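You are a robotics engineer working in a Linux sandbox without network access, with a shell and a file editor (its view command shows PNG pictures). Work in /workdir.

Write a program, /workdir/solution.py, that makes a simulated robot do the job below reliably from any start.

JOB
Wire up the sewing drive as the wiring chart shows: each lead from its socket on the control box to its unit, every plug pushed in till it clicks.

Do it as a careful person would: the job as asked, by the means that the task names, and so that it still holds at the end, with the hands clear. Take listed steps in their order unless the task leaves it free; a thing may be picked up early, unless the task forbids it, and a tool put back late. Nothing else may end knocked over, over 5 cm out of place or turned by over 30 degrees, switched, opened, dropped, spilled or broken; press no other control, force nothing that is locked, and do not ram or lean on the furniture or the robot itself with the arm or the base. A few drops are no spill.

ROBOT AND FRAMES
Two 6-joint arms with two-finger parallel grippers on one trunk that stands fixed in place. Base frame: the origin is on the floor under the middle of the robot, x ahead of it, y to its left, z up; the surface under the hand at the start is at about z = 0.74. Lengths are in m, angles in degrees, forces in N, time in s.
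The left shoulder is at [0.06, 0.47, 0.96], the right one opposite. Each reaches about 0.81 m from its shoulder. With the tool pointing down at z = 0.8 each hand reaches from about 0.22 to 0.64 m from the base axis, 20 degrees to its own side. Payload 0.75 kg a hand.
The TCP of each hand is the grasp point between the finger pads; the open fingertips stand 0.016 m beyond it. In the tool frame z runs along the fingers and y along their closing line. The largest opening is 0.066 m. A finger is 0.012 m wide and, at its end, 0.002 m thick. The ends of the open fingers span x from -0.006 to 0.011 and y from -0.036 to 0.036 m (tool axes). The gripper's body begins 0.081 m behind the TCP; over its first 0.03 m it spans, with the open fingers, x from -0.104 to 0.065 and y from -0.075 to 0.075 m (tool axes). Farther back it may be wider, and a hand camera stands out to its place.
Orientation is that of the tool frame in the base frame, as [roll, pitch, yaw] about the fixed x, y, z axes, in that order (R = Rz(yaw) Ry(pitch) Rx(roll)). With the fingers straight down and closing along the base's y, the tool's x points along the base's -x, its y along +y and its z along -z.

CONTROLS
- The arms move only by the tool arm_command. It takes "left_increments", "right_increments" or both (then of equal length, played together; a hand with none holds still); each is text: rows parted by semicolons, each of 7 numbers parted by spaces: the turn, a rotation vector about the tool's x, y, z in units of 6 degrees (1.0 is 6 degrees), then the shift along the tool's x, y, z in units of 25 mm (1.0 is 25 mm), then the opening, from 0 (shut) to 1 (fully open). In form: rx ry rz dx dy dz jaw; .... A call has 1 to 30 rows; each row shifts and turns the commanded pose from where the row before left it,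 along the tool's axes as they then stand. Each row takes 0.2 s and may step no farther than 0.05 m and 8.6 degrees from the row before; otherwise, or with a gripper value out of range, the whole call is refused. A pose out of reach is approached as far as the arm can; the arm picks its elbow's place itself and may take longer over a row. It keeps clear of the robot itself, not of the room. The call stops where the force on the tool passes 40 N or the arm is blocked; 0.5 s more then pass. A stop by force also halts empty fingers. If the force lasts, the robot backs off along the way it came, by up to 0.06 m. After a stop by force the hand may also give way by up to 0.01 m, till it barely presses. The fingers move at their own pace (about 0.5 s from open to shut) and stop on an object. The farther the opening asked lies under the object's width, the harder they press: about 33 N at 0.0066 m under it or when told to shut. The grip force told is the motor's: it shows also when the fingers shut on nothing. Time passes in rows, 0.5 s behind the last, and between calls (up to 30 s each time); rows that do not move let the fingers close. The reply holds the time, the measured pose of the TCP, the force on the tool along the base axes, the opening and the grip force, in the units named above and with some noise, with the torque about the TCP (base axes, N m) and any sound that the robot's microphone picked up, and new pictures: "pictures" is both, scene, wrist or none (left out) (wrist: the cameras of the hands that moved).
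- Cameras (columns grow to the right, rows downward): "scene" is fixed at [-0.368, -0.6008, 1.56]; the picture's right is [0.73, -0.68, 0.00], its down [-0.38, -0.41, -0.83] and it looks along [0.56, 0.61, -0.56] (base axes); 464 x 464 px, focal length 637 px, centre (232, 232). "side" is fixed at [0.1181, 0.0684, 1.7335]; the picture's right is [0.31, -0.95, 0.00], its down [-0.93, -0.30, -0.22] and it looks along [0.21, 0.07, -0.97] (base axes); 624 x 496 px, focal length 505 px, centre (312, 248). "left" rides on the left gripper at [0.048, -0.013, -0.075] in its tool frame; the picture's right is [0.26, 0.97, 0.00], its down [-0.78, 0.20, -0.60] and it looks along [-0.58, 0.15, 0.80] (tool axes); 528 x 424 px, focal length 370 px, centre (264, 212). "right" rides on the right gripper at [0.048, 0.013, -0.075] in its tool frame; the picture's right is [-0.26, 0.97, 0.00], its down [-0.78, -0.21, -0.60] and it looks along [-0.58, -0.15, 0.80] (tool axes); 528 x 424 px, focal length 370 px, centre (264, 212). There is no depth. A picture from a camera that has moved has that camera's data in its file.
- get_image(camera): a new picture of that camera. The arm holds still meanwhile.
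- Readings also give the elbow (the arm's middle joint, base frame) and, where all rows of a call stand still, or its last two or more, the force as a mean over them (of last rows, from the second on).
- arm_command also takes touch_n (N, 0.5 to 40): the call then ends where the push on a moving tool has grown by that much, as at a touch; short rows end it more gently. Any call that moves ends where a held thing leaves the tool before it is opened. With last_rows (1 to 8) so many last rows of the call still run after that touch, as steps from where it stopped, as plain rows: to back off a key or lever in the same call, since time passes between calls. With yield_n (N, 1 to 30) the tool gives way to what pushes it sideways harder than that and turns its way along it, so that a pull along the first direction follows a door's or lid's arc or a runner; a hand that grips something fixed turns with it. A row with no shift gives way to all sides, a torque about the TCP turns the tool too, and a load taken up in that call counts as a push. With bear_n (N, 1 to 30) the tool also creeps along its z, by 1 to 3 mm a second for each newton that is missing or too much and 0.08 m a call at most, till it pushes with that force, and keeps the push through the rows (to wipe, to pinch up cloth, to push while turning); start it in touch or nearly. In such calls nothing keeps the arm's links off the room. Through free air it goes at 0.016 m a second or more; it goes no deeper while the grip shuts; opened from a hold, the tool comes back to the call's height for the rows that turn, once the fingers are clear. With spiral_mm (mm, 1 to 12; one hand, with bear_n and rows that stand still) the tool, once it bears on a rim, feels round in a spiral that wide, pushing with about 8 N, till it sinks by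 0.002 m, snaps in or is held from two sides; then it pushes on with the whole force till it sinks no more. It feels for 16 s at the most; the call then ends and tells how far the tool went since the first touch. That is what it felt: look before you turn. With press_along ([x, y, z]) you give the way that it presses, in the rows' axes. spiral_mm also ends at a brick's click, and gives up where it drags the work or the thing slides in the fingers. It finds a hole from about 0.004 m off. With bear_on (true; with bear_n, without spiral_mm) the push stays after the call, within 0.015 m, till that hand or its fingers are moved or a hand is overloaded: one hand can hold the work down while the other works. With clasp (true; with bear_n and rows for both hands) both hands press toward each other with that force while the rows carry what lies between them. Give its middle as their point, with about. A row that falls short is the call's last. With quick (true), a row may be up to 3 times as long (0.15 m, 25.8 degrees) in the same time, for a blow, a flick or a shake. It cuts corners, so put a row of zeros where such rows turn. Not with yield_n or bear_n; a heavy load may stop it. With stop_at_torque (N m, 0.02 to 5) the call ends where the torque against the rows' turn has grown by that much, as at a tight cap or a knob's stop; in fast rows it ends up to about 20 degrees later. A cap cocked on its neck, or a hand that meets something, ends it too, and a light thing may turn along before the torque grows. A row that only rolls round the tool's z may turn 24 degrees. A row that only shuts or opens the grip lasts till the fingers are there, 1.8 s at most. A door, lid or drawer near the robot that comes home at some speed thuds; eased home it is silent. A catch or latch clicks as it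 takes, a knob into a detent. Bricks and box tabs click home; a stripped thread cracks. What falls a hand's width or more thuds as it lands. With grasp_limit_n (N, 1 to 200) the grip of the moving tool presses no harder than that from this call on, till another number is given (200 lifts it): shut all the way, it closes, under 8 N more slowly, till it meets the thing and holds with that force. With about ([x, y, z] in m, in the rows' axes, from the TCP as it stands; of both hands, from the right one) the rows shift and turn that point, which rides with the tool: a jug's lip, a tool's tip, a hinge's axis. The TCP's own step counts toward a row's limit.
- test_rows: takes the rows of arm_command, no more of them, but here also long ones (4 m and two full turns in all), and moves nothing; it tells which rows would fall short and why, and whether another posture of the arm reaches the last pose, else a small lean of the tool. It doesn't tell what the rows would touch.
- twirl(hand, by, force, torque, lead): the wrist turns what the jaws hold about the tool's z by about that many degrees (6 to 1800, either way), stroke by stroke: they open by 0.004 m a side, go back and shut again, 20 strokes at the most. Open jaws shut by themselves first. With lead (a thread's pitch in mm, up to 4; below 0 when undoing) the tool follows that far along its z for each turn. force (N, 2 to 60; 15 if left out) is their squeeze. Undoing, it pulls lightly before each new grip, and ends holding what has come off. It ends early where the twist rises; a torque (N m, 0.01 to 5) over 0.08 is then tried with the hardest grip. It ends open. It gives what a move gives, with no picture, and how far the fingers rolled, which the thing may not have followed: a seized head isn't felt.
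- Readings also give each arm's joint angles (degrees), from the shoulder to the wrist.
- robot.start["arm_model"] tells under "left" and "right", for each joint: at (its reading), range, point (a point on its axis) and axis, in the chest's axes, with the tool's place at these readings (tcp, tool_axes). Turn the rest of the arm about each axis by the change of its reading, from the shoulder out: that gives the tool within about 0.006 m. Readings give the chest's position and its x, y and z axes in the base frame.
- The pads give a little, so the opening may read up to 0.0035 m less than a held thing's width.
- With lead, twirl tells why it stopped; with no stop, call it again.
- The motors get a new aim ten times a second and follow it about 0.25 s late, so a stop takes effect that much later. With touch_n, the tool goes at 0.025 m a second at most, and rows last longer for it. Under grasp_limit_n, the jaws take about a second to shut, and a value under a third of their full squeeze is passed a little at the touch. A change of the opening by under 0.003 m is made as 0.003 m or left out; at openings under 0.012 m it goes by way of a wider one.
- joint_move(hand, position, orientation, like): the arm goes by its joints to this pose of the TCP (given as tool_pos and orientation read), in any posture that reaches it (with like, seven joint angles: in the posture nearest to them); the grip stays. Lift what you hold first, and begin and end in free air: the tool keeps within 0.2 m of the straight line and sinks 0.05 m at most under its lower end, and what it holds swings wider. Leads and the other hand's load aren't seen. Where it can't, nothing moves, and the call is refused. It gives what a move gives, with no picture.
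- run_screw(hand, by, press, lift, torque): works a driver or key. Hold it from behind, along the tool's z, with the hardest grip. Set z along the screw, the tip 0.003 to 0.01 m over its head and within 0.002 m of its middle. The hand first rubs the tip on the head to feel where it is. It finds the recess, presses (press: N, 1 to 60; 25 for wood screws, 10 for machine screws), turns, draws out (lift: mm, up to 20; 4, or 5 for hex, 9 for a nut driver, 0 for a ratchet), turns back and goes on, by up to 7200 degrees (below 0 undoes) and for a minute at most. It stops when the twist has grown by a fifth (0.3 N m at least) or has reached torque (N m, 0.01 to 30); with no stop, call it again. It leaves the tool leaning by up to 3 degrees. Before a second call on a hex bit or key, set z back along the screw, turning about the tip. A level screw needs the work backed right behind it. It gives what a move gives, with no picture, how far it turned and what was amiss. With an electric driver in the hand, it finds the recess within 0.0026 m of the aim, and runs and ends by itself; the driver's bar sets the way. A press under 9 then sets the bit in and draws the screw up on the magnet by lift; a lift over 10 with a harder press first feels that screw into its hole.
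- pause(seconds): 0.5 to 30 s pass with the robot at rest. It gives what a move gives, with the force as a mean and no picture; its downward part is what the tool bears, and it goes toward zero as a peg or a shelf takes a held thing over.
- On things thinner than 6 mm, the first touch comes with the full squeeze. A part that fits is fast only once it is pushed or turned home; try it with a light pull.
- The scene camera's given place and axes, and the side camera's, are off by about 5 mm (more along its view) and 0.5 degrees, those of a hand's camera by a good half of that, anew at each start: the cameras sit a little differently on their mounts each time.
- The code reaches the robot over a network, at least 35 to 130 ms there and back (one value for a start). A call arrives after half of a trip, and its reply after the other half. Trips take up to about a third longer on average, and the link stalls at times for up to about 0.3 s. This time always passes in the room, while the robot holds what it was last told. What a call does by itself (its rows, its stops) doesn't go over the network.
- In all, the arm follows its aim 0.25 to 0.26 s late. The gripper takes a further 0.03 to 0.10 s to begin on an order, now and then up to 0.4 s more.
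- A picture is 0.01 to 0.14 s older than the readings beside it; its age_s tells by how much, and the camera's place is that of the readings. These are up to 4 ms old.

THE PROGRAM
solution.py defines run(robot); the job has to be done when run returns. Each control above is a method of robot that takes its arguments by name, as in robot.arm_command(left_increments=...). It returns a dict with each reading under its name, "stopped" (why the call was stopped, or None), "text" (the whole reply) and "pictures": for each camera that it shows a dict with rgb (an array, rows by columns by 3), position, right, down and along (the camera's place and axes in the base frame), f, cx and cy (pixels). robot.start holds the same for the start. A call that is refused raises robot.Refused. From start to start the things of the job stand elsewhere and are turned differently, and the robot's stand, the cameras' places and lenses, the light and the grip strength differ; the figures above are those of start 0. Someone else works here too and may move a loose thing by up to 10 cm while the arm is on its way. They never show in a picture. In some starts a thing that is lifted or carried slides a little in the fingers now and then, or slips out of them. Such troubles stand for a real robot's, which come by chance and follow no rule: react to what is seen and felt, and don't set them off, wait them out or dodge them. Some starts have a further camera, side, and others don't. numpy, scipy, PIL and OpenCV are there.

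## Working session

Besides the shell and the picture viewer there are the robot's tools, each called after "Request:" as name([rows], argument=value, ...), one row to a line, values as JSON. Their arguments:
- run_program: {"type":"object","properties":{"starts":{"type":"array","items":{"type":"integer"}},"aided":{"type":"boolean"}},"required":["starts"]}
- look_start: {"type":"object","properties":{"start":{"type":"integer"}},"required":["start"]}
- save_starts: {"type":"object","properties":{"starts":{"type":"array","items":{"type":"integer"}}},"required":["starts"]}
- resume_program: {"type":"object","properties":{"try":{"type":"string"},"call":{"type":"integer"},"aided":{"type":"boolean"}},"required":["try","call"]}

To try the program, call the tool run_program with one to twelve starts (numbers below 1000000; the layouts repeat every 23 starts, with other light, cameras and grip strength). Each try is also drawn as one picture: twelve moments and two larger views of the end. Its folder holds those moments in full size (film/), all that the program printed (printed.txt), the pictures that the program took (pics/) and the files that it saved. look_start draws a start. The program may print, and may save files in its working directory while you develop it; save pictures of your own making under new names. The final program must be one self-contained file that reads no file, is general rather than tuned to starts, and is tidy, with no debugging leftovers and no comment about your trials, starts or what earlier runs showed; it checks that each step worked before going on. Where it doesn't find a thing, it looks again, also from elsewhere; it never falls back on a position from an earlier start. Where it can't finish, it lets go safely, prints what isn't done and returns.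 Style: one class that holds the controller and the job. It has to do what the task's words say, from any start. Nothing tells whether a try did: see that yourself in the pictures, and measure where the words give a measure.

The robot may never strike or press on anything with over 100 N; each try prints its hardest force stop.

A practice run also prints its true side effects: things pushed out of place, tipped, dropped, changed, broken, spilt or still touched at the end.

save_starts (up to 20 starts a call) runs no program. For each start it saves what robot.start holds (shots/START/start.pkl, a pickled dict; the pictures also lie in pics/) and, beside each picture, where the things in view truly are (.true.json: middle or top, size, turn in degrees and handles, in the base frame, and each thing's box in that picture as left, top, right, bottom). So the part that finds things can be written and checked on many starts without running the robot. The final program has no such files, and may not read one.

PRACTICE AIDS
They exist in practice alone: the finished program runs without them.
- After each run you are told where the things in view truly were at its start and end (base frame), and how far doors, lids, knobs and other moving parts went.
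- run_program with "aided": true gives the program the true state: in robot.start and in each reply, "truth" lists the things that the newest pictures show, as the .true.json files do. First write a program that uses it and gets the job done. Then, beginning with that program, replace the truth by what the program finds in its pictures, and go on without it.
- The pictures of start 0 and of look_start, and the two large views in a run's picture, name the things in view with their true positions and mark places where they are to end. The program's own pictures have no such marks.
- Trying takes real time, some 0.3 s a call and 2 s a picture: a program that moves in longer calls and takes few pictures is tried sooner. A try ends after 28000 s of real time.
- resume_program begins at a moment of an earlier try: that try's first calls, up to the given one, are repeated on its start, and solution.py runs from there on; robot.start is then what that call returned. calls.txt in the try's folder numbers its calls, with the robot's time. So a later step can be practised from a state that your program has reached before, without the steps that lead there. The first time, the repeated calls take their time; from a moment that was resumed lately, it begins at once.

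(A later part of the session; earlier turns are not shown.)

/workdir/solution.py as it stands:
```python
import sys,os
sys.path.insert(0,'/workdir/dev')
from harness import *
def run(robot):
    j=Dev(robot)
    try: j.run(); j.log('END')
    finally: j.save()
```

```bash
cd /workdir/dev && sed -n 900,1443p sew.py
```

```text
        axes = holding(held.axis, self.row[2], roll)
        tcp = self.seated_plug(None, socket).centre - axes @ held.centre
        cost = sum(self.reach_cost(hand, tcp - back * heading_vector(self.row[2]), axes) for back in (0.0, 0.04))
        cost += 0.5 * (roll / 30)**2 + self.tightness(tcp, axes, RELEASE_WIDTH, 0.006)
        return axes[cost.argmin()], cost.min()

    def arch_gap(self, colour, points):
        """How far points lie outside the arch that a lead makes once it is wired; below zero inside it."""
        one, other = (self.sockets[name].along for name in WIRING[colour])
        depth, along, _ = np.moveaxis(self.in_row(points), -1, 0)
        radius = np.hypot((2 * along - one - other) / (one - other), np.minimum(depth + ARCH_FOOT, 0) / ARCH_DEPTH)
        return ARCH_DEPTH * (radius - 1)

    def caught(self, colour, centre, axis, margin=0.012):
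        """How deep a plug that lies so is under or inside a lead's arch."""
        return np.maximum(margin - np.minimum(*(self.arch_gap(colour, centre - back * axis) for back in (0.0, 0.04))), 0)

    def setbacks(self, colour):
        return sum(self.sockets[name].setbacks for name in WIRING[colour])

    def wired_leads(self):
        return [colour for colour in WIRING if not self.open_sockets(colour)]

    def hindrance(self, plug, shift, socket=None):
        """What speaks against lifting a plug once it is shifted so: cords over it, and arches that it can't leave."""
        ahead = unit(plug.axis * [1, 1, 0])
        along, across, above = ((plug.clutter - plug.centre - shift) @ np.array([ahead, np.cross(UP, ahead), UP]).T).T
        cover = ((along > -0.04) & (along < 0.028) & (np.abs(across) < 0.014) & (above > 0.003)).sum() / 40
        depth = sum(self.caught(colour, plug.centre + shift, plug.axis, 0.0) for colour in self.wired_leads()
                    if plug.centre[2] < TABLE + 0.02 and (not socket or self.arch_gap(colour, socket.place) > 0))
        tip = plug.centre + shift + PIN_TIP * plug.axis
        astray = shift.any() and (self.in_row(tip)[0] > -0.004 or not self.on_bench(plug.centre + shift))
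        return min(cover, 2.5) + min(depth / 0.003, 4) + depth / 0.02 + 99 * astray

    def on_bench(self, points):
        """Whether a plug may be left at these places."""
        depth, along, _ = np.moveaxis(self.in_row(points), -1, 0)
        return (depth > -0.27) & (np.abs(along) < 0.305) & (points[..., 0] > 0.24)

    def grip_poses(self, hand, plug, goal, heading, socket):
        """The few best poses that get a point of a lead between the fingertips, as arrays, with their costs."""
        if socket:
            leans = (18, 21, 24, 27, 30)
            flip, lean, roll, width = options([0], leans, range(-16, 17, 4), (0.021, 0.028))
            holds = (SimpleNamespace(centre=np.array([0.004, 0, 0.011]), axis=attitude(0, angle)[0]) for angle in leans)
            cost = np.interp(lean, leans, [min(self.insertion_pose(hand, held, socket)[1], 99) for held in holds])
            cost += 0.2 * ((lean - 22) / 8)**2
            lean = lean + np.degrees(np.arcsin(plug.axis[2]))
        else:
            flip, lean, roll, width = options((0, 180), range(-20, 41, 10), range(-24, 25, 8), (0.021, 0.028))
            cost = flip / 200 + 0.2 * ((lean - 10) / 20)**2
        axes = attitude(heading + flip, lean, roll)
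        # What is gripped goes as deep between the fingertips as the table lets it.
        rear, front, _, outer = finger_faces(width, 0.0)
        drop = np.abs(axes[:, 2, 0]) * (rear - front) / 2 + np.abs(axes[:, 2, 1]) * outer
        depth = np.minimum((goal[2] - TABLE - drop) / -axes[:, 2, 2] - 0.0005, 0.007)
        point = [(rear + front) / 2, 0.0, TIP_Z] - depth[:, None] * UP
        tcp = goal - turned(axes, point)
        cost += sum(self.reach_cost(hand, tcp - back * axes[..., 2], axes) for back in (0.0, HOVER))
        cost += (np.maximum(0.005 - depth, 0) / (0.002 if socket else 0.004))**2 + np.where(depth < 0.001, np.inf, 0)
        cost += 0.2 * (roll / 16)**2 + 0.15 * (width < 0.025) + 0.2 * self.setbacks(plug.colour) * self.dice.random(len(cost))
        cost += intrusion(plug.clutter[np.linalg.norm(plug.clutter - goal, axis=1) < 0.07], tcp, axes, width)
        for count, poses in ((40, ((0, 0.028),)), (6, ((0, GRIP_WIDTH), (0, 0.028), (0.025, 0.032), (HOVER, 0.032)))):
            best = np.argsort(cost)[:count]
            tcp, axes, point, width, cost = (values[best] for values in (tcp, axes, point, width, cost))
            cost += np.max([self.tightness(tcp - back * axes[..., 2], axes, opening, 0.008) for back, opening in poses], axis=0) / 2
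        return tcp, axes, point, width, cost

    def grasp_at(self, hand, plug, goal, heading, draws, socket=None):
        """The best way to grip a lead at a point and make one of the draws along the table, each given with its cost."""
        tcp, axes, point, width, base = self.grip_poses(hand, plug, goal, heading, socket)
        costs = []
        for draw, outcome in draws:
            cost = base + outcome + 6 * np.linalg.norm(draw)
            if draw.any() and cost.min() < 25:
                shares = np.linspace(0, 1, int(np.linalg.norm(draw) / 0.012) + 2)[1:]
                cost += sum(0.3 * intrusion(plug.clutter, tcp + share * draw, axes, np.full(len(tcp), GRIP_WIDTH)) for share in shares)
                cost += np.maximum(*(self.tightness(tcp + share * draw, axes, GRIP_WIDTH, 0.005) for share in (0.5, 1.0)))
                cost += np.maximum(self.reach_cost(hand, tcp + draw, axes) - 0.5, 0)
                # Fingers inside an arch must not pull it taut.
                cost += sum(99 * (self.arch_gap(colour, goal) < 0.004 and self.arch_gap(colour, goal + draw) > max(-0.02, self.arch_gap(colour, goal)))
                            for colour in self.wired_leads())
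            costs.append(cost)
        draw, best = np.unravel_index(np.argmin(costs), np.shape(costs))
        return SimpleNamespace(hand=hand, tcp=tcp[best], axes=axes[best], point=point[best], width=width[best], draw=draws[draw][0],
                               cost=np.min(costs), by_body=np.linalg.norm(goal - plug.centre) < -BODY[0][0], socket=socket)

    def body_grasp(self, hand, plug, socket=None):
        """The best way to take a plug by its body and draw it from under cords, for a socket or else just to move it."""
        ahead, away = unit(plug.axis * [1, 1, 0]), -heading_vector(self.row[2])
        draws = [length * ahead for length in (0.0, -0.02, -0.04, 0.02, 0.04)] + [0.03 * away, 0.06 * away, 0.04 * (away - ahead)]
        draws = [(draw, self.hindrance(plug, draw, socket)) for draw in draws]
        return cheapest(self.grasp_at(hand, plug, plug.centre + along * plug.axis, heading_of(plug.axis),
                                      [(draw, cost + 0.3 * (along / (0.006 if socket else 0.012))**2) for draw, cost in draws], socket)
                        for along in ((-0.006, -0.003, 0.0, 0.003) if socket else (-0.008, -0.002, 0.004, 0.011)))

    def cord_grasp(self, hand, plug):
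        """The best way to take a plug's relief or cord and pull the plug out backwards."""
        places = np.vstack([plug.centre - 0.013 * plug.axis, plug.centre - 0.019 * plug.axis, plug.cord[:16]])
        grasps = []
        for before, goal in zip(places[::2], places[1::2]):
            heading, draws = heading_of(before - goal), []
            for length, bend in options((0.05, 0.08, 0.11), (0, 40, -40, 75, -75)).T:
                draw = -length * heading_vector(heading + bend)
                line = (goal + draw - plug.centre) * [1, 1, 0]
                pull = np.linalg.norm(line) - np.linalg.norm(goal - plug.centre)
                cost = 1.5 + (bend / 60)**2 + (max(0.05 - pull, 0) / 0.015)**2 + 99 * (abs(self.in_row(goal + draw)[1]) > 0.31)
                draws.append((draw, cost + self.hindrance(plug, pull * unit(line))))
            grasps.append(self.grasp_at(hand, plug, goal, heading, draws))
        return cheapest(grasps)

    def best_grasp(self, hands, plug, socket):
        """The best way for one of these hands to take a plug: for its socket if that can be done well, else to move it."""
        if plug.colour == self.lead_in_work and self.hand_for(socket) in hands and socket.setbacks % 3 != 2:
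            grasp = self.body_grasp(self.hand_for(socket), plug, socket)
            if grasp.cost < 3.0:
                return grasp
        grasps = [self.body_grasp(hand, plug) for hand in hands]
        if cheapest(grasps).cost > 2.0:
            grasps += [self.cord_grasp(hand, plug) for hand in hands]
        grasp = min(grasps, key=lambda grasp: grasp.cost - 0.7 * (grasp.hand == self.hand_for(socket)))
        return grasp if grasp.cost < 25 else None

    def other_end(self, plug):
        """Where the cord leaves the lead's other plug, if that is known."""
        ends = [self.seated_plug(plug.colour, self.sockets[name]) for name in WIRING[plug.colour] if self.sockets[name].wired]
        ends += [other for other in self.plugs if other.colour == plug.colour and other is not plug]
        return cord_end(ends[0]) if ends else None

    def foreign_cords(self, colour):
        """Places (x, y) on the table over which the other leads run."""
        places = [[9.0, 9.0, 0.0]]
        for plug in self.plugs:
            if plug.colour != colour:
                places += [*plug.cord, *(plug.centre + np.arange(-0.02, 0.03, 0.01)[:, None] * plug.axis)]
        spots = options(self.row[0] - np.arange(0.0, 0.3, 0.003), self.row[1] + np.arange(-0.31, 0.31, 0.003), [CORD_Z]).T
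        others = self.mean_share(spots.reshape(100, -1, 3), set(WIRING) - {colour}).ravel()
        return np.vstack([places, spots[others > 0.4]])[:, :2]

    def best_spot(self, hand, plug, socket):
        """Where to lay the held plug: clear of cords and arches and, once its turn has come, handy for its socket."""
        held = self.arms[hand].held
        x, y, yaw, roll = options(self.row[0] - np.arange(0.09, 0.27, 0.015), self.row[1] + np.arange(-0.28, 0.29, 0.02),
                                  (0, 20, -20, 40, -40, 65, -65, 100, -100, 140, -140, 180), (-16, 0, 16))
        # A plug that hangs askew in the fingers is put down askew.
        lean = np.clip(np.arcsin(held.axis[2]), -0.4, 0.6)
        axes = holding(np.cos(lean) * unit(held.axis * [1, 1, 0]) + np.sin(lean) * UP, yaw, roll)
        spots, ahead = np.c_[x, y, np.full(len(x), PLUG_Z)], heading_vector(yaw)
        tcp = spots - axes @ held.centre
        outline = np.vstack([finger_corners(RELEASE_WIDTH, 0.0).reshape(-1, 3), plug_points(held, RELIEF + BODY + ((PIN_TIP, 0.0025),))])
        tcp[:, 2] = TABLE + 0.0007 - (axes[:, 2] @ outline.T).min(axis=1)
        cost = self.reach_cost(hand, tcp, axes) + self.reach_cost(hand, tcp + HOVER * UP, axes) + 0.3 * (roll / 16)**2
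        cost += np.where(self.on_bench(spots), 0, np.inf) + (np.maximum(0.285 - x, 0) / 0.02)**2
        cost += 0.3 * (yaw / 50)**2 + 0.1 * self.setbacks(plug.colour) * self.dice.random(len(x))
        foreign = cKDTree(self.foreign_cords(plug.colour))
        cost += (np.maximum(0.035 - foreign.query((spots + 0.005 * ahead)[:, :2])[0], 0) / 0.022)**2
        for colour in set(WIRING) - {plug.colour}:
            depth = self.caught(colour, spots, ahead, 0.035)
            cost += (depth / 0.01)**2 if colour in (self.lead_in_work, *self.wired_leads()) else np.minimum(depth / 0.03, 0.7)
        if plug.colour == self.lead_in_work:
            taker = self.hand_for(socket)
            cost += sum(np.minimum(self.reach_cost(taker, spots + [0, -SIDE[taker] * rolled, 0.012], attitude(yaw, 22)), 1.5)
                        for rolled in (0.0, 0.025, 0.05))
            cost += np.linalg.norm(spots - plug.centre, axis=1) + 2 * np.linalg.norm(spots - socket.place, axis=1)
        else:
            # A plug that is only cleared away goes straight back, so that its cord comes to lie on no other.
            cost += np.linalg.norm((spots - plug.centre) * [6, 18, 0], axis=1) - ahead @ plug.axis
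            tail = spots[:, None] - np.arange(0.03, 0.11, 0.015)[:, None] * ahead[:, None]
            cost += 1.5 * (foreign.query(tail[..., :2])[0].min(axis=1) < 0.012)
        anchor = self.other_end(plug)
        if anchor is not None:
            span = spots + RELIEF[0][0] * ahead - anchor
            fixed = len(self.open_sockets(plug.colour)) == 1
            cost += (np.maximum(np.linalg.norm(span, axis=1) - CORD_REACH + 0.05, 0) / (0.025 if fixed else 0.1))**2
            # The plug stays on its own side of its mate, and points away from it rather than at it.
            side = np.sign(2 * socket.along - sum(self.sockets[name].along for name in WIRING[plug.colour]))
            cost += (np.maximum(0.09 - side * span[:, 1], 0) / 0.05)**2 - 0.3 * (unit(span) * ahead).sum(axis=1)
        best = np.argsort(cost)[:300]
        best = best[np.argmin(cost[best] + self.tightness(tcp[best], axes[best], RELEASE_WIDTH, 0.008))]
        return tcp[best], axes[best]

    def pairs_of(self, colour):
        """A lead's loose plugs, each with the socket on its side, so that the cord won't cross itself."""
        plugs = sorted((plug for plug in self.plugs if plug.colour == colour), key=lambda plug: cord_end(plug)[1])
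        sockets = sorted(self.open_sockets(colour), key=lambda socket: socket.along)
        if len(plugs) == 1:
            sockets.sort(key=lambda socket: np.linalg.norm(socket.place - plugs[0].centre))
        return list(zip(plugs, sockets))

    def in_the_way(self, colour):
        """The other leads' loose plugs, each with its socket, that this lead's arch would catch."""
        return [(plug, socket) for other in WIRING if other != colour for plug, socket in self.pairs_of(other)
                if self.caught(colour, plug.centre, plug.axis) > 0]

    def lies_under(self, colour, other):
        """How clearly another lead's colour breaks this lead's cord."""
        cords = [np.linspace(plug.cord[:-1], plug.cord[1:], 8) for plug in self.plugs if plug.colour == colour and len(plug.cord) > 1]
        return max(((self.mean_share(cord, [other]) - self.mean_share(cord, [colour])).max() for cord in cords), default=-1.0)

    def choose_lead(self):
        """The lead to wire next, so that as few plugs as may be have to be cleared away; a begun one comes first."""
        left = [colour for colour in WIRING if self.pairs_of(colour)]
        blockers = {colour: self.in_the_way(colour) for colour in left}
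        under = {pair for pair in permutations(left, 2) if self.lies_under(*pair) > 0.1}

        def trouble(order):
            cleared = {socket.name for place, colour in enumerate(order) for plug, socket in blockers[colour] if plug.colour in order[place:]}
            first, to_wire = order[0], len(self.open_sockets(order[0]))
            return (len(cleared) + 1.5 * len(under & set(combinations(order, 2))) + 0.1 * len(blockers[first]) + 2 * self.setbacks(first) + 5 * (to_wire - len(self.pairs_of(first)))
< truncated lines 210-252 >
...e(-0.009, 0.012, 4)[:, None] * plug.axis)
        score = np.convolve(sample(view.shares[plug.colour] * view.free, pixels).mean(axis=1), np.ones(5) / 5, "same")
        guesses = [SimpleNamespace(colour=plug.colour, centre=centres[score.argmax()], axis=way * plug.axis) for way in (1, -1)]
        for guess in guesses * 2:
            self.fit_plug(guess, [plug.view, view], UP, guess.centre[2], 0.02)
        seen = max(guesses, key=lambda guess: guess.match)
        if seen.match < 0.55 or seen.centre[2] < PLUG_Z - 0.002:
            return False
        plug.centre, plug.axis = seen.centre, seen.axis
        return True

    def inspect(self, hand, plug, yaw):
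        """Look closely at a plug, and from a second side if anything lies near it; false if it is gone."""
        found = False
        for count, view in enumerate(self.close_views(hand, plug.centre, yaw)):
            self.views.append(view)
            found = found or self.find_again(view, plug, 0.006) or self.find_aloft(view, plug) or self.find_again(view, plug, 0.02)
            self.map_round(plug)
            if found and (count or not (np.linalg.norm((plug.clutter - plug.centre)[:, :2], axis=1) < 0.035).any()):
                break
        return found

    def grip(self, plug, grasp):
        """Come down along the fingers over a plug, have a last look at it, and shut them on it."""
        hand, arm, axes = grasp.hand, self.arms[grasp.hand], grasp.axes
        self.set_jaw(hand, grasp.width + 0.004)
        if not (self.travel(hand, self.inverse(hand, grasp.tcp - HOVER * axes[:, 2], axes)) and self.move(hand, grasp.tcp - 0.026 * axes[:, 2], axes)):
            return False
        view, seen, normal = self.look_at_leads(hand), SimpleNamespace(**vars(plug)), unit(UP - plug.axis[2] * plug.axis)
        if self.fit_plug(seen, [view], normal, plug.centre @ normal, 0.001) or self.find_again(view, seen, 0.015):
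            swing = turn(UP * np.radians((heading_of(seen.axis) - heading_of(plug.axis) + 90) % 180 - 90))
        elif not grasp.by_body:
            seen, swing = plug, np.eye(3)
        else:
            return False
        goal, axes = seen.centre + swing @ (grasp.tcp + axes @ grasp.point - plug.centre), swing @ axes
        plug.centre, plug.axis, arm.jaw = seen.centre, seen.axis, grasp.width / JAW_SPAN
        if not self.move(hand, goal - 0.019 * axes[:, 2] - axes @ grasp.point, axes):
            return False
        for back in (0.013, 0.008, 0.004, 0.0, 0.0, 0.0):
            if not self.steer(hand, grasp.point, goal - back * axes[:, 2]) or self.now[hand + "_contact_force"][2] > 9:
                break
            if np.linalg.norm(self.place_of(hand, grasp.point) - goal) < 0.0018:
                break
        self.relax(hand)
        if self.place_of(hand, grasp.point)[2] > goal[2] + 0.003:
            return False
        tcp, axes = self.pose(hand)
        width = self.set_jaw(hand, 0.0)
        if not (0.0115 < width < 0.016 if grasp.by_body else 0.001 < width < 0.016):
            return False
        arm.held = SimpleNamespace(colour=plug.colour, centre=(plug.centre - tcp) @ axes, axis=plug.axis @ axes)
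        return True

    def pick(self, plug, grasp):
        """Take a plug, draw it from under any cords and, if it is held by its body, lift it and see how it lies in the fingers."""
        hand, fingers = grasp.hand, grasp.axes[:, 2]
        if not self.grip(plug, grasp) or grasp.draw.any() and not self.shift(hand, 0.003 * UP, grasp.draw):
            return False
        return not grasp.by_body or self.shift(hand, -0.065 * fingers) and self.see_held(hand) is not None

    def see_held(self, hand):
        """Measure how the held plug lies in the fingers; gives the view, or None if it isn't there."""
        held = self.arms[hand].held
        view = self.look_at_leads(hand)
        for slid in (0.0, -0.006, 0.006):
            plug = SimpleNamespace(colour=held.colour, centre=view.tcp + view.tool @ (held.centre * [1, 0, 1] + slid * held.axis),
                                   axis=view.tool @ held.axis)
            if self.fit_plug(plug, [view], view.tool[:, 1], view.tcp @ view.tool[:, 1], 0.0015):
                held.centre, held.axis = (plug.centre - view.tcp) @ view.tool, plug.axis @ view.tool
                fill_hull(view.free, self.project(view, plug_points(plug, ((-0.026, 0.008), (0.018, 0.008)))), 0)
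                return view
        return None

    def let_go(self, hand):
        """Open the fingers step by step as they draw off, so that the plug can't stay wedged between them."""
        self.arms[hand].held = None
        fingers = self.pose(hand)[1][:, 2]
        for width, offsets in ((RELEASE_WIDTH, [-0.01 * fingers]), (0.042, [-0.035 * fingers, 0.025 * UP - [0.01, 0, 0]])):
            self.set_jaw(hand, width)
            self.shift(hand, *offsets)
        self.set_jaw(hand, JAW_SPAN)

    def lay_down(self, hand, plug, socket):
        """Carry the held plug to a free spot, or as far as its cord lets it go, and lower it onto the table."""
        tcp, axes = self.best_spot(hand, plug, socket)
        if not self.travel(hand, self.inverse(hand, tcp + HOVER * UP, axes)):
            here, axes = self.pose(hand)
            tcp = np.r_[min(here[0], self.row[0] - 0.07), here[1], tcp[2] + 0.004]
        if self.move(hand, tcp + 0.012 * UP, axes):
            for height in (0.005, 0.0):
                self.steer(hand, np.zeros(3), tcp + height * UP)

    def line_up(self, hand, socket):
        """Bring the held plug square in front of a socket; gives the hole's place as this hand sees it from there."""
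        held, inward = self.arms[hand].held, heading_vector(self.row[2])
        for _ in range(3):
            axes, cost = self.insertion_pose(hand, held, socket)
            front = socket.place - 0.026 * inward - axes @ (held.centre + PIN_TIP * held.axis)
            if cost > 8 or not (self.travel(hand, self.inverse(hand, front - 0.018 * inward + 0.022 * UP, axes))
                                and self.move(hand, front - 0.012 * inward, axes) and self.move(hand, front, axes, 0.006)):
                return None
            view = self.see_held(hand)
            if view is None:
                return None
            if view.tool @ held.axis @ inward > np.cos(np.radians(2.5)):
                break
        pixel = self.sight_socket(view, socket, 0.003)
        if pixel is None:
            return socket.place
        ray = self.rays(view, pixel)
        return view.eye + ray * ((socket.place - view.eye) @ inward) / (ray @ inward)

    def pin_tip(self, hand):
        held = self.arms[hand].held
        return held.centre + PIN_TIP * held.axis

    def enter(self, hand, socket, hole):
        """Lead the pin into the hole by the large joints alone, with the wrist set so that the plug arrives square."""
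        inward, tip = heading_vector(self.row[2]), self.pin_tip(hand)
        axes = self.insertion_pose(hand, self.arms[hand].held, socket)[0]
        joints = self.inverse(hand, hole + 0.003 * inward - axes @ tip, axes)
        joints[:3] -= np.linalg.solve(self.jacobian(hand, tip)[:, :3], 0.018 * inward)
        if not self.move(hand, *self.forward(hand, joints), 0.004):
            return False
        for depth in (-0.011, -0.007, -0.004, -0.001, 0.0015, 0.0035):
            if not self.steer(hand, tip, hole + depth * inward):
                return False
            if depth > -0.002 and depth - (self.place_of(hand, tip) - hole) @ inward > 0.0012:
                break
        return True

    def push_home(self, hand, hole, axes):
        """Push straight, harder and harder and with a little wiggle against the friction, till the plug clicks."""
        arm, inward, tip, clicks = self.arms[hand], heading_vector(self.row[2]), self.pin_tip(hand), self.clicks
        for step in range(30):
            miss = self.place_of(hand, tip) - hole
            depth = miss @ inward
            if self.clicks > clicks or np.linalg.norm(miss - depth * inward) > 0.005 or depth > 0.016:
                break
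            if np.linalg.norm(self.now[hand + "_contact_force"]) > 35 or step > 12 and depth < 0.0025:
                break
            wiggle = np.radians(2.5 * (-1)**(step // 2) * inward + 1.3 * (-1)**((step + 1) // 2) * UP) * (step > 6)
            facing = turn(wiggle) @ axes
            on_line = self.inverse(hand, hole + depth * inward - facing @ tip, facing)
            push = (1.0 if step > 6 else 2.0) * inward
            aim = arm.aim + on_line - self.joints(hand) + push @ self.jacobian(hand, tip) / STIFFNESS
            waist = self.read_joints(hand)[0]
            aim[0] = np.clip(aim[0], waist - WAIST_LAG, waist + WAIST_LAG)
            if not self.send(hand, [aim]):
                break
        self.relax(hand)
        return self.clicks > clicks

    def depth_in(self, socket, tip):
        """How deep a pin's tip is in a socket; nothing if it is beside the hole."""
        miss = (tip - socket.place) @ turn(UP * np.radians(self.row[2]))
        return miss[0] if np.linalg.norm(miss[1:]) < 0.003 else 0.0

    def insert(self, hand, socket):
        """Push the held plug into a socket, looking at it anew after each push that doesn't bring it home."""
        inward = heading_vector(self.row[2])
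        for _ in range(4):
            tip = self.place_of(hand, self.pin_tip(hand))
            if self.depth_in(socket, tip) > 0.0025:
                hole = tip - self.depth_in(socket, tip) * inward
                axes, cost = self.insertion_pose(hand, self.arms[hand].held, socket)
                if cost > 8 or not self.move(hand, tip - axes @ self.pin_tip(hand), axes):
                    break
            else:
                hole = self.line_up(hand, socket)
                if hole is None or not self.enter(hand, socket, hole):
                    break
                axes = self.pose(hand)[1]
            socket.wired = self.push_home(hand, hole, axes)
            if socket.wired or self.see_held(hand) is None:
                break
            depth = self.depth_in(socket, self.place_of(hand, self.pin_tip(hand)))
            socket.wired = depth > PIN_LENGTH - 0.001
            if socket.wired:
                break
            if depth <= 0.0025:
                self.shift(hand, -0.03 * inward)
        return socket.wired

    def check(self, socket):
        """See whether a socket has its plug fully in; gives the plug if that is only part of the way in."""
        colour = next(colour for colour, names in WIRING.items() if socket.name in names)
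        for view in self.close_views(self.hand_for(socket), socket.place - 0.02 * heading_vector(self.row[2]), self.row[2]):
            plug = self.seated_plug(colour, socket)
            if self.fit_plug(plug, [view], UP, SOCKET_Z, 0.0005):
                depth = self.depth_in(socket, plug.centre + PIN_TIP * plug.axis)
                socket.wired &= bool(depth > PIN_LENGTH - 0.003)
                return None if socket.wired else plug
            if self.sight_socket(view, socket, 0.002) is not None:
                socket.wired = False
                break
        return None

    def secure(self, socket):
        """Check a socket, and push its plug on if that stands out."""
        hand = self.hand_for(socket)
        plug = self.check(socket)
        if not plug:
            return
        plug.clutter = np.zeros((0, 3))
        grasp = self.grasp_at(hand, plug, plug.centre - 0.002 * plug.axis, heading_of(plug.axis), [(np.zeros(3), 0.0)], socket)
        if grasp.cost < 8:
            if self.grip(plug, grasp) and self.see_held(hand) is not None:
                self.insert(hand, socket)
            self.release(hand, plug, socket)

    def release(self, hand, plug, socket):
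        """Leave a plug in its socket, or else lay it on the table."""
        held = self.arms[hand].held and self.now[hand + "_width"] > 0.003
        if held and not socket.wired and self.pose(hand)[0][2] > TABLE + 0.03:
            if self.depth_in(socket, self.place_of(hand, self.pin_tip(hand))) > 0:
                self.shift(hand, -0.03 * heading_vector(self.row[2]))
                self.see_held(hand)
            self.lay_down(hand, plug, socket)
        self.let_go(hand)

    def work_on(self, plug, socket):
        """Push a plug into its socket, or else move it to a better place; false on a setback."""
        grasp, done = self.best_grasp(SIDE, plug, socket), False
        hand = grasp.hand if grasp else "left" if plug.centre[1] > 0 else "right"
        yaw = heading_of(-grasp.axes[:, 0]) if grasp else 0.0
        if self.inspect(hand, plug, yaw) and (grasp := self.best_grasp([hand], plug, socket)):
            picked = self.pick(plug, grasp)
            done = picked and (not grasp.socket or self.insert(hand, socket))
            self.release(hand, plug, socket)
            if picked and not done:
                self.secure(socket)
        self.park(hand)
        return done or socket.wired

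    # ---- The job ----

    def find_drive(self):
        """Find the row of sockets and calibrate both arms on it."""
        for hand in SIDE:
            self.park(hand)
        for _ in range(3):
            self.survey_views, self.matches, self.sightings = [], [], []
            middle = self.find_row()
            self.park("right")
            if middle is not None and self.survey(middle) and self.find_sockets(middle):
                for hand in SIDE:
                    self.calibrate_white(hand)
                return True
        return False

    def all_wired(self):
        return all(socket.wired for socket in self.sockets.values())

    def final_check(self):
        for hand in SIDE:
            for socket in sorted(self.sockets.values(), key=lambda socket: socket.along):
                if self.hand_for(socket) == hand:
                    self.secure(socket)
            self.park(hand)
        return self.all_wired()

    def wire_up(self):
        for _ in range(40):
            if self.all_wired() and self.final_check():
                return
            self.scan_table()
            if self.plugs:
                plug, socket = self.next_step()
                socket.setbacks += not self.work_on(plug, socket)
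            elif self.final_check():
                return

    def run(self):
        try:
            if self.find_drive():
                self.wire_up()
            else:
                print("The sewing drive's sockets were not found.")
        except self.robot.Refused as refusal:
            print("The robot refused a move:", refusal)
            for hand, arm in self.arms.items():
                if arm.held:
                    self.let_go(hand)
                self.park(hand)
        for colour in WIRING:
            for socket in self.open_sockets(colour):
                print(f"Not done: the {colour} lead is not plugged into {socket.name}.")


def run(robot):
    Job(robot).run()
```

```bash
cd /workdir/dev && sed -n 1108,1153p sew.py; cat sumry.py; cat lg.sh; cat top.py; cat show2.py; cat ed.py; nproc; free -m
```

```text
            return (len(cleared) + 1.5 * len(under & set(combinations(order, 2))) + 0.1 * len(blockers[first]) + 2 * self.setbacks(first) + 5 * (to_wire - len(self.pairs_of(first)))
                    - 3 * (first == self.lead_in_work) - 5 * (to_wire == 1))

        return min(permutations(left), key=trouble)[0]

    def next_step(self):
        """The plug to take next and its socket: one that is in the lead's way, else its own that needn't pass its mate."""
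        self.lead_in_work = colour = self.choose_lead()
        blockers, pairs = self.in_the_way(colour), self.pairs_of(colour)
        if blockers and self.clearings[colour] < 6:
            self.clearings[colour] += 1
            return min(blockers, key=lambda pair: pair[1].setbacks - self.caught(colour, pair[0].centre, pair[0].axis))
        if len(pairs) == 1:
            return pairs[0]
        costs = []
        for (plug, socket), (mate, _), side in zip(pairs, pairs[::-1], (-1, 1)):
            room = side * (socket.place[1] - mate.centre[1])
            costs.append(min(self.body_grasp(self.hand_for(socket), plug, socket).cost, 3.0) + (max(0.17 - room, 0) / 0.04)**2
                         + socket.setbacks**2)
        return pairs[np.argmin(costs)]

    # ---- Handling a plug ----

    def close_views(self, hand, target, yaw):
        """Views of a point from close above, from several sides."""
        for swing, lean, roll in ((0, -25, 15), (0, 0, -15), (30, -25, -25), (-30, -5, 25)):
            joints = self.vantage(hand, target, 0.21, yaw + swing, lean, roll)
            if joints is not None and self.travel(hand, joints):
                yield self.look_at_leads(hand)

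    def find_again(self, view, plug, within):
        """Renew a plug's place from a view; false if the view doesn't show it nearby."""
        alike = [seen for seen in self.loose_plugs(view) if seen.colour == plug.colour]
        seen = min(alike, key=lambda seen: np.linalg.norm(seen.centre - plug.centre), default=None)
        if seen is None or np.linalg.norm(seen.centre - plug.centre) > within:
            return False
        plug.centre, plug.axis = seen.centre, seen.axis
        return True

    def find_aloft(self, view, plug):
        """Renew the place of a plug that hangs above the table, along the line of sight on which it was found."""
        sight = plug.view.eye - plug.centre
        centres = plug.centre + np.arange(0.0, 0.07, 0.002)[:, None] * sight / sight[2]
        pixels = self.project(view, centres[:, None] + np.linspace(-0.009, 0.012, 4)[:, None] * plug.axis)
        score = np.convolve(sample(view.shares[plug.colour] * view.free, pixels).mean(axis=1), np.ones(5) / 5, "same")
        guesses = [SimpleNamespace(colour=plug.colour, centre=centres[score.argmax()], axis=way * plug.axis) for way in (1, -1)]
import sys,glob,re
for d in sorted(sum([glob.glob(f'/workdir/runs/{a}*') for a in sys.argv[1:]],[])):
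    try: L=open(d+'/log.txt').read().split('\n')
    except: continue
    o=[]; ck=[]
    for l in L:
        w=l.split()
        if len(w)<2: continue
        if w[1]=='WORK': o.append('\n  '+w[0]+w[2][0]+'>'+l.split('-> ')[1][:2].strip()+':')
        elif w[1]=='grip': o.append(w[3][0]+('CORD' if w[4]=='CORD' else '')+('' if w[2]=='True' else 'GRIPFAIL(pic%s)'%w[w.index('pic')+1]))
        elif w[1]=='push': o.append(('+' if w[2]=='True' else 'NO')+w[4]+'/'+w[6])
        elif w[1]=='laid': o.append('laid')
        elif w[1]=='inspect': o.append('insp'+w[2][0]+w[-1])
        elif w[1]=='!': o.append('!'+l[l.index("[",2)+2:][:45].replace("snag'] ",'snag'))
        elif 'LOST' in l: o.append('LOST'+w[4])
        elif w[1]=='hole' and w[2]=='None': o.append('NOLINE')
        elif w[1]=='RESULT' and w[3]=='SETBACK': o.append('SETBACK')
        elif w[1]=='scan' and (w[2]=='True' or w[5]=='[]'): o.append('SCAN'+w[2][0]+str(l.count('(')))
        elif w[1]=='check': m=re.search(r'depth \[ *(\S+)',l); ck.append((m[1] if m else '?')+('' if 'True' in l else 'X')+('' if w[-1]==w[-2] else '*'))
    print(d.split('/')[-1],L[-2].split()[0],' '.join(o).replace('\n  ','| '),'\n   checks',' '.join(ck))
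f () 
{ 
    awk -v a=$2 -v b=$3 '{t=substr($1,2)+0; if(t>=a&&t<=b)print}' ../runs/$1/log.txt | grep -v 'checkpoint\| held\| hole\| push\| check \|RESULT' | cut -c1-${4:-215}
}
f "$@"
# top.py cols run:t ... : top views of the scans that end at or after these times
from harness import *; from mont import *
ims=[]; cache={}
for a in sys.argv[2:]:
    run,ts=a.split(':'); name=run.replace('s','_start'); j,V=replay(name)
    S=[(float(l.split()[0][1:-1]),int(l.split()[4])) for l in open(f'../runs/{name}/log.txt') if l.split()[1]=='scan']
    C=[float(l.split()[0][1:-1]) for l in open(f'../runs/{name}/log.txt') if l.split()[1]=='checkpoint']
    for t in eval('['+ts+']'):
        k=min(range(len(S)),key=lambda k:abs(S[k][0]-t)); W=[v for v in V[:S[k][1]] if v.t>=C[k]]
        X,Y=np.meshgrid(j.row[0]+.03-np.arange(0,340)*.001,j.row[1]+.35-np.arange(700)*.001,indexing='ij'); P=np.dstack([X,Y,np.full(X.shape,.75)])
        im=np.zeros(X.shape+(3,),np.uint8); best=np.zeros(X.shape)
        for v in W:
            px=j.project(v,P); w=(sample(v.free,px)>0)/(1+np.linalg.norm(P[...,:2]-v.eye[:2],axis=-1)); m=w>best; best[m]=w[m]
            im[m]=np.clip(sample(v.rgb,px)/j.arms[v.hand].white*190,0,255)[m]
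        cv2.putText(im,f'{run} t{S[k][0]:.0f}',(5,332),0,.7,(255,255,0),2); ims.append(im)
mont(ims,int(sys.argv[1]),'/workdir/v/a.png',min(1,1560/700/int(sys.argv[1])))
from harness import *; from mont import *
ims=[]
for a in sys.argv[3:]:
    run,idx=a.split(':'); j,V=replay(run.replace('s','_start'))
    for i in eval('['+idx+']'):
        im=V[i].rgb.copy(); cv2.putText(im,f'{run} {i} t{V[i].t:.0f}',(5,20),0,.7,(255,255,0),2); ims.append(im)
mont(ims,int(sys.argv[1]),'/workdir/v/a.png',float(sys.argv[2]))
class Ed:
    def __init__(s,f): s.f=f; s.s=open(f).read()
    def rep(s,a,b):
        assert s.s.count(a)==1,(s.s.count(a),a); s.s=s.s.replace(a,b)
    def between(s,a,b,new):
        assert s.s.count(a)==1,(s.s.count(a),a)
        i=s.s.index(a); k=s.s.index(b,i) if b else len(s.s); s.s=s.s[:i]+new+s.s[k:]
    def save(s): open(s.f,'w').write(s.s)
2
               total        used        free      shared  buff/cache   available
Mem:            3984         355        2849          13        1016        3628
Swap:              0           0           0
```

```bash
cd /workdir/dev && cp sew.py sew_v5.py && cp sew.py ../solution.py && python3 sumry.py 028_start3 | cut -c1-1500; bash lg.sh 028_start3 0 1300 200 | head -90
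```

```text
028_start3 [2263] | [255]y>__: l laid | [301]r>MO: l +8/19 | [367]r>B: l +10/22 | [432]y>C: l laid | [489]y>C: r +8/17 | [556]y>TR: lCORD | [606]y>TR: l +8/25 | [679]p>__: r laid | [736]p>__: r laid | [785]g>A: l +6/18 | [853]g>FO: r +9/16 | [918]p>LA: rCORD !snag[ 0.376 -0.142  0.788] !stopped in row 2 (right hand): the force on t !snag[ 0.374 -0.164  0.808] laid SETBACK | [970]p>LA: rCORD !snag[ 0.384 -0.123  0.782] SETBACK | [1018]p>LA: rCORD | [1064]p>D: rCORD | [1114]p>D: r +10/19 | [1184]p>LA: r laid | [1230]p>LA: r laid | [1278]p>LA: r laid | [1323]p>LA: r laid | [1369]p>LA: r laid | [1413]p>LA: r laid | [1459]p>LA: r laid | [1504]p>LA: r laid | [1550]p>LA: r laid | [1594]p>LA: r laid | [1641]p>LA: r laid | [1689]p>LA: r laid | [1734]p>LA: r laid | [1781]p>LA: r laid | [1826]p>LA: r laid | [1870]p>LA: r laid | [1914]p>LA: r laid | [1962]p>LA: r laid | [2005]p>LA: r laid | [2052]p>LA: r laid | [2097]p>LA: r laid | [2141]p>LA: r laid | [2188]p>LA: r laid | [2233]p>LA: r laid 
   checks 
[218] drive True [0.4434 0.0032 0.6746] 60 pics 63
[218] left [-0.55  0.02 -0.12  2.04  2.29 -0.17  0.19 -0.25  0.17] [ 0.1148 -0.643   5.7229] [0.57 1.24 1.21 0.35 0.32 0.73]
[218] right [ 1.06 -0.18  0.01 -0.16 -0.46  3.27 -0.09 -0.23 -0.01] [-1.3141  0.8118  3.9625] [0.56 1.32 0.83 0.39 0.35 0.46]
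[255] scan False pic 67 [('y', 314, 206, -35), ('r', 376, 12, 4), ('g', 375, -174, 8), ('r', 369, 112, 4), ('p', 368, -138, -5), ('p', 377, -38, -5), ('g', 361, -75, 6), ('y', 372, 288, -35)]
[255] WORK yellow [0.314 0.207 0.747] -> __ [ 0.444 -0.018  0.782]
[268]  grip True left body cost 0.06 yaw -36 lean 0 roll 0 along -2 w 28 depth 6.9 draw [ 0. -0.] pic 68 w 0.0135 moved [-0.3 -0.9  0. ] z 7.4 tilt 0.5 miss [ 0.6 -0.4  1.8]
[276]  laid at [0.279 0.222 0.75 ] -21
[301] scan False pic 74 [('y', 281, 218, -32), ('g', 376, -174, 8), ('r', 369, 112, 4), ('g', 361, -74, 6), ('p', 377, -37, -5), ('r', 377, 12, 3), ('p', 368, -137, -5), ('y', 371, 288, -31)]
[301] WORK red [0.37  0.113 0.747] -> MOTOR [0.44  0.253 0.782]
[319]  grip True left direct cost 0.02 yaw 4 lean 21 roll -0 along 0 w 28 depth 5.5 draw [0. 0.] pic 75 w 0.0135 moved [0.8 1.8 0.2] z 7.6 tilt 0.1 miss [ 0.5 -1.3  1.7]
[367] scan False pic 82 [('r', 373, 29, -42), ('g', 375, -174, 8), ('g', 361, -75, 7), ('p', 368, -137, -5), ('y', 371, 287, -31), ('p', 376, -38, -5), ('y', 281, 217, -32)]
[367] WORK red [0.374 0.03  0.747] -> B [0.443 0.024 0.782]
[383]  grip True left direct cost 0.02 yaw -43 lean 21 roll 0 along 0 w 28 depth 5.5 draw [ 0. -0.] pic 83 w 0.0135 moved [-1.2  0.4  0.6] z 8.0 tilt 0.4 miss [ 0.4 -0.2  1.4]
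[432] scan False pic 90 [('y', 281, 217, -32), ('g', 375, -174, 8), ('g', 361, -74, 7), ('p', 375, -38, -5), ('p', 368, -137, -5), ('y', 371, 287, -31)]
[432] WORK yellow [0.281 0.218 0.747] -> C [ 0.444 -0.018  0.782]
[450]  grip True left body cost 0.51 yaw -34 lean 10 roll 8 along -8 w 28 depth 3.9 draw [ 0. -0.] pic 92 w 0.0135 moved [ 0.5 -0.  -0.2] z 7.2 tilt 0.5 miss [ 0.2 -1.3  1.9]
[463]  laid at [0.278 0.042 0.75 ] 20
[489] scan False pic 98 [('y', 288, 38, -12), ('y', 301, 217, 21), ('g', 375, -174, 8), ('p', 368, -137, -5), ('p', 376, -38, -5), ('g', 361, -75, 7)]
[489] WORK yellow [0.289 0.038 0.747] -> C [ 0.444 -0.018  0.782]
[506]  grip True right direct cost 0.08 yaw -13 lean 18 roll 0 along 0 w 28 depth 5.7 draw [ 0. -0.] pic 100 w 0.0135 moved [-0.1 -0.3  0. ] z 7.5 tilt 0.3 miss [-1.   0.1 -0.2]
[556] scan False pic 107 [('g', 375, -174, 8), ('g', 361, -75, 6), ('p', 377, -37, -5), ('p', 368, -137, -5), ('y', 303, 209, 57)]
[556] WORK yellow [0.303 0.209 0.747] -> TREADLE [0.441 0.163 0.782]
[575]  grip True left CORD cost 5.13 yaw 57 lean 0 roll 0 along -81 w 28 depth 2.0 draw [  14. -109.] pic 109 w 0.0027 moved [ 1.4  2.3 -0.1] z 7.3 tilt 0.5 miss [ 0.6 -1.4  2.1]
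[606] scan False pic 114 [('g', 375, -174, 8), ('p', 368, -137, -5), ('g', 361, -74, 6), ('y', 313, 102, 60), ('p', 377, -37, -5)]
[606] WORK yellow [0.314 0.103 0.747] -> TREADLE [0.441 0.163 0.782]
[628]  grip True left direct cost 1.02 yaw 59 lean 18 roll 4 along 3 w 21 depth 5.1 draw [20. 35.] pic 116 w 0.0135 moved [ 1.3  2.  -0. ] z 7.6 tilt 0.2 miss [-0.4 -0.   2.4]
[679] scan False pic 123 [('g', 375, -174, 7), ('p', 376, -38, -5), ('p', 368, -138, -5), ('g', 361, -75, 7)]
[679] WORK purple [ 0.376 -0.038  0.747] -> __ [ 0.444 -0.06   0.782]
[698]  grip True right body cost 2.12 yaw -8 lean 10 roll 16 along 4 w 21 depth 2.9 draw [ 0. -0.] pic 125 w 0.0135 moved [-0.5 -1.4  0.6] z 8.0 tilt 0.4 miss [1.5 0.4 0.2]
[709]  laid at [0.264 0.005 0.749] -0
[736] scan False pic 131 [('p', 272, 9, 16), ('g', 375, -174, 7), ('g', 361, -74, 6), ('p', 361, -129, -9)]
[736] WORK purple [ 0.362 -0.129  0.747] -> __ [ 0.446 -0.247  0.782]
[751]  grip True right body cost 0.06 yaw -10 lean 20 roll -0 along -2 w 28 depth 5.5 draw [ 0. -0.] pic 132 w 0.0135 moved [-0.3 -1.6  0.5] z 7.8 tilt -0.1 miss [ 0.8 -0.6  0.5]
[761]  laid at [ 0.354 -0.216  0.749] -1
[785] scan False pic 138 [('g', 354, -78, 19), ('p', 276, 8, 32), ('g', 376, -174, 17), ('p', 354, -215, -7)]
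[785] WORK green [ 0.355 -0.079  0.747] -> A [0.443 0.066 0.782]
[805]  grip True left direct cost 1.61 yaw 24 lean 18 roll -12 along 0 w 21 depth 3.1 draw [0. 0.] pic 139 w 0.0135 moved [0.9 1.8 0. ] z 7.5 tilt -0.8 miss [ 1.  -1.7  3.5]
[853] scan False pic 146 [('p', 276, 8, 32), ('p', 348, -172, -46), ('g', 380, -174, -26)]
[853] WORK green [ 0.38  -0.175  0.747] -> FOOT LIFT [ 0.445 -0.157  0.782]
[869]  grip True right direct cost 0.28 yaw -27 lean 21 roll 0 along 0 w 28 depth 5.4 draw [ 36. -18.] pic 148 w 0.0135 moved [ 0.4 -1.2  0.6] z 7.9 tilt 0.3 miss [ 1.9 -0.9  1. ]
[918] scan False pic 155 [('p', 275, 8, 32), ('p', 415, -167, -30)]
[918] WORK purple [ 0.416 -0.167  0.748] -> LAMP [ 0.446 -0.247  0.782]
[938]  grip True right CORD cost 2.58 yaw -27 lean 20 roll 0 along -33 w 28 depth 7.0 draw [-31.  74.] pic 157 w 0.0033 moved [ 2.9 -4.8  1. ] z 36.3 tilt 3.1 miss [ 0.7 -0.8 -0. ]
[940]  ! SNAG right ['snag'] [ 0.376 -0.142  0.788]
[943]   ! right ['stopped in row 2 (right hand): the force on the tool passed its limit at 43 N (the readings are from after the stop); the commanded pose is now the measured one']
[943]  ! SNAG right ['snag'] [ 0.374 -0.164  0.808]
[946]  laid at [ 0.407 -0.175  0.761] -26
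[970] scan False pic 162 [('p', 277, 9, 38), ('p', 399, -171, -45)]
[970] WORK purple [ 0.4   -0.171  0.747] -> LAMP [ 0.446 -0.247  0.782]
[988]  grip True right CORD cost 3.16 yaw -39 lean 20 roll -8 along -33 w 28 depth 7.0 draw [-11.  79.] pic 164 w 0.0024 moved [ 2.2 -5.5 -1.1] z 25.0 tilt -10.5 miss [ 3.5 -1.9  1.6]
[993]  ! SNAG right ['snag'] [ 0.384 -0.123  0.782]
[1018] scan False pic 169 [('p', 280, 8, 48), ('p', 397, -130, 6)]
[1018] WORK purple [ 0.397 -0.13   0.747] -> LAMP [ 0.446 -0.247  0.782]
[1036]  grip True right CORD cost 3.59 yaw 27 lean 0 roll 0 along -79 w 28 depth 2.0 draw [-32. -74.] pic 171 w 0.0027 moved [ 0.4 -2.4  0.3] z 7.8 tilt -0.6 miss [ 0.3 -1.6  1.2]
[1064] scan False pic 176 [('p', 279, 7, 50), ('p', 366, -211, -14)]
[1064] WORK purple [0.279 0.008 0.747] -> D [ 0.444 -0.06   0.782]
[1083]  grip True right CORD cost 3.54 yaw 53 lean 10 roll 8 along -33 w 21 depth 3.3 draw [   8. -110.] pic 178 w 0.0027 moved [ 0.6 -1.6  0.1] z 7.3 tilt -0.5 miss [-0.6  1.6  0.1]
[1114] scan False pic 183 [('p', 366, -214, 11), ('p', 283, -99, 45)]
[1114] WORK purple [ 0.284 -0.099  0.747] -> D [ 0.444 -0.06   0.782]
[1130]  grip True right direct cost 0.88 yaw 47 lean 18 roll -4 along 0 w 21 depth 4.9 draw [-14. -14.] pic 185 w 0.0135 moved [ 0.1 -1.8  0.1] z 7.6 tilt -0.2 miss [1.2 1.  1.4]
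[1184] scan False pic 192 [('p', 369, -206, -29)]
[1184] WORK purple [ 0.37  -0.206  0.747] -> LAMP [ 0.446 -0.247  0.782]
[1198]  grip True right body cost 0.23 yaw -30 lean 20 roll 0 along -2 w 21 depth 5.5 draw [ 0. -0.] pic 193 w 0.0135 moved [-0.2 -1.7  0.7] z 8.0 tilt 0.2 miss [-0.1 -0.   0.6]
[1206]  laid at [ 0.339 -0.237  0.748] -20
[1230] scan False pic 199 [('p', 340, -237, -48)]
[1230] WORK purple [ 0.341 -0.237  0.747] -> LAMP [ 0.446 -0.247  0.782]
[1246]  grip True right body cost 0.14 yaw -50 lean 0 roll -8 along -2 w 28 depth 4.7 draw [ 0. -0.] pic 200 w 0.0135 moved [0.  0.  0.5] z 7.9 tilt 0.8 miss [1.2 0.8 1.8]
[1254]  laid at [ 0.354 -0.237  0.748] -40
[1278] scan False pic 206 [('p', 355, -234, -43)]
[1278] WORK purple [ 0.356 -0.235  0.747] -> LAMP [ 0.446 -0.247  0.782]
[1292]  grip True right body cost 0.10 yaw -44 lean 0 roll 0 along -2 w 28 depth 6.8 draw [ 0. -0.] pic 207 w 0.0135 moved [0.5 0.3 0.7] z 8.1 tilt 0.5 miss [-0.7 -0.   1.2]
[1299]  laid at [ 0.354 -0.257  0.749] -40
```

Request:
run_program(starts=[9])

```text
start 9: the program ran to its end; ended at 2632 s after 2035 calls; force stops 0; side effects: none; picture: runs/029_start9/film.png
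truly, at the start (base frame, m): red lead middle [0.273, 0.145, 0.744]; red plug middle [0.39, 0.165, 0.747], turned -105.0 degrees; red plug middle [0.364, 0.069, 0.747], turned -105.0 degrees; yellow lead middle [0.307, 0.324, 0.743]; yellow plug middle [0.423, 0.351, 0.747], turned -102.0 degrees; yellow plug middle [0.402, 0.253, 0.747], turned -102.0 degrees; green lead middle [0.326, -0.244, 0.743]; green plug middle [0.397, -0.149, 0.747], turned -61.0 degrees; green plug middle [0.445, -0.237, 0.747], turned -61.0 degrees; purple lead middle [0.327, 0.086, 0.743]; purple plug middle [0.446, 0.082, 0.747], turned -116.0 degrees; purple plug middle [0.401, -0.007, 0.747], turned -116.0 degrees; keeper nut middle [0.404, 0.427, 0.749], turned -90.0 degrees; guide roller middle [0.254, 0.437, 0.747], turned -90.0 degrees; keeper plate middle [0.325, 0.463, 0.744], turned -90.0 degrees; arm handle middle [0.469, 0.483, 0.771], turned -90.0 degrees
truly, at the end (base frame, m): red lead middle [0.396, 0.138, 0.764]; red plug middle [0.482, 0.299, 0.782], turned -87.0 degrees; red plug middle [0.396, 0.03, 0.75], turned 169.0 degrees; yellow lead middle [0.381, 0.118, 0.762]; yellow plug middle [0.482, 0.209, 0.782], turned -88.0 degrees; yellow plug middle [0.482, 0.03, 0.782], turned -92.0 degrees; green lead middle [0.398, -0.016, 0.761]; green plug middle [0.483, 0.112, 0.782], turned -88.0 degrees; green plug middle [0.482, -0.11, 0.781], turned -89.0 degrees; purple lead middle [0.378, -0.081, 0.761]; purple plug middle [0.307, -0.044, 0.751], turned -46.0 degrees; purple plug middle [0.482, -0.199, 0.782], turned -93.0 degrees; guide roller middle [0.254, 0.437, 0.747], turned -90.0 degrees; keeper plate middle [0.325, 0.463, 0.744], turned -90.0 degrees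; guide roller middle [0.254, 0.495, 0.747], turned -90.0 degrees; keeper nut middle [0.404, 0.427, 0.749], turned -90.0 degrees
Not done: the purple lead is not plugged into D.
```

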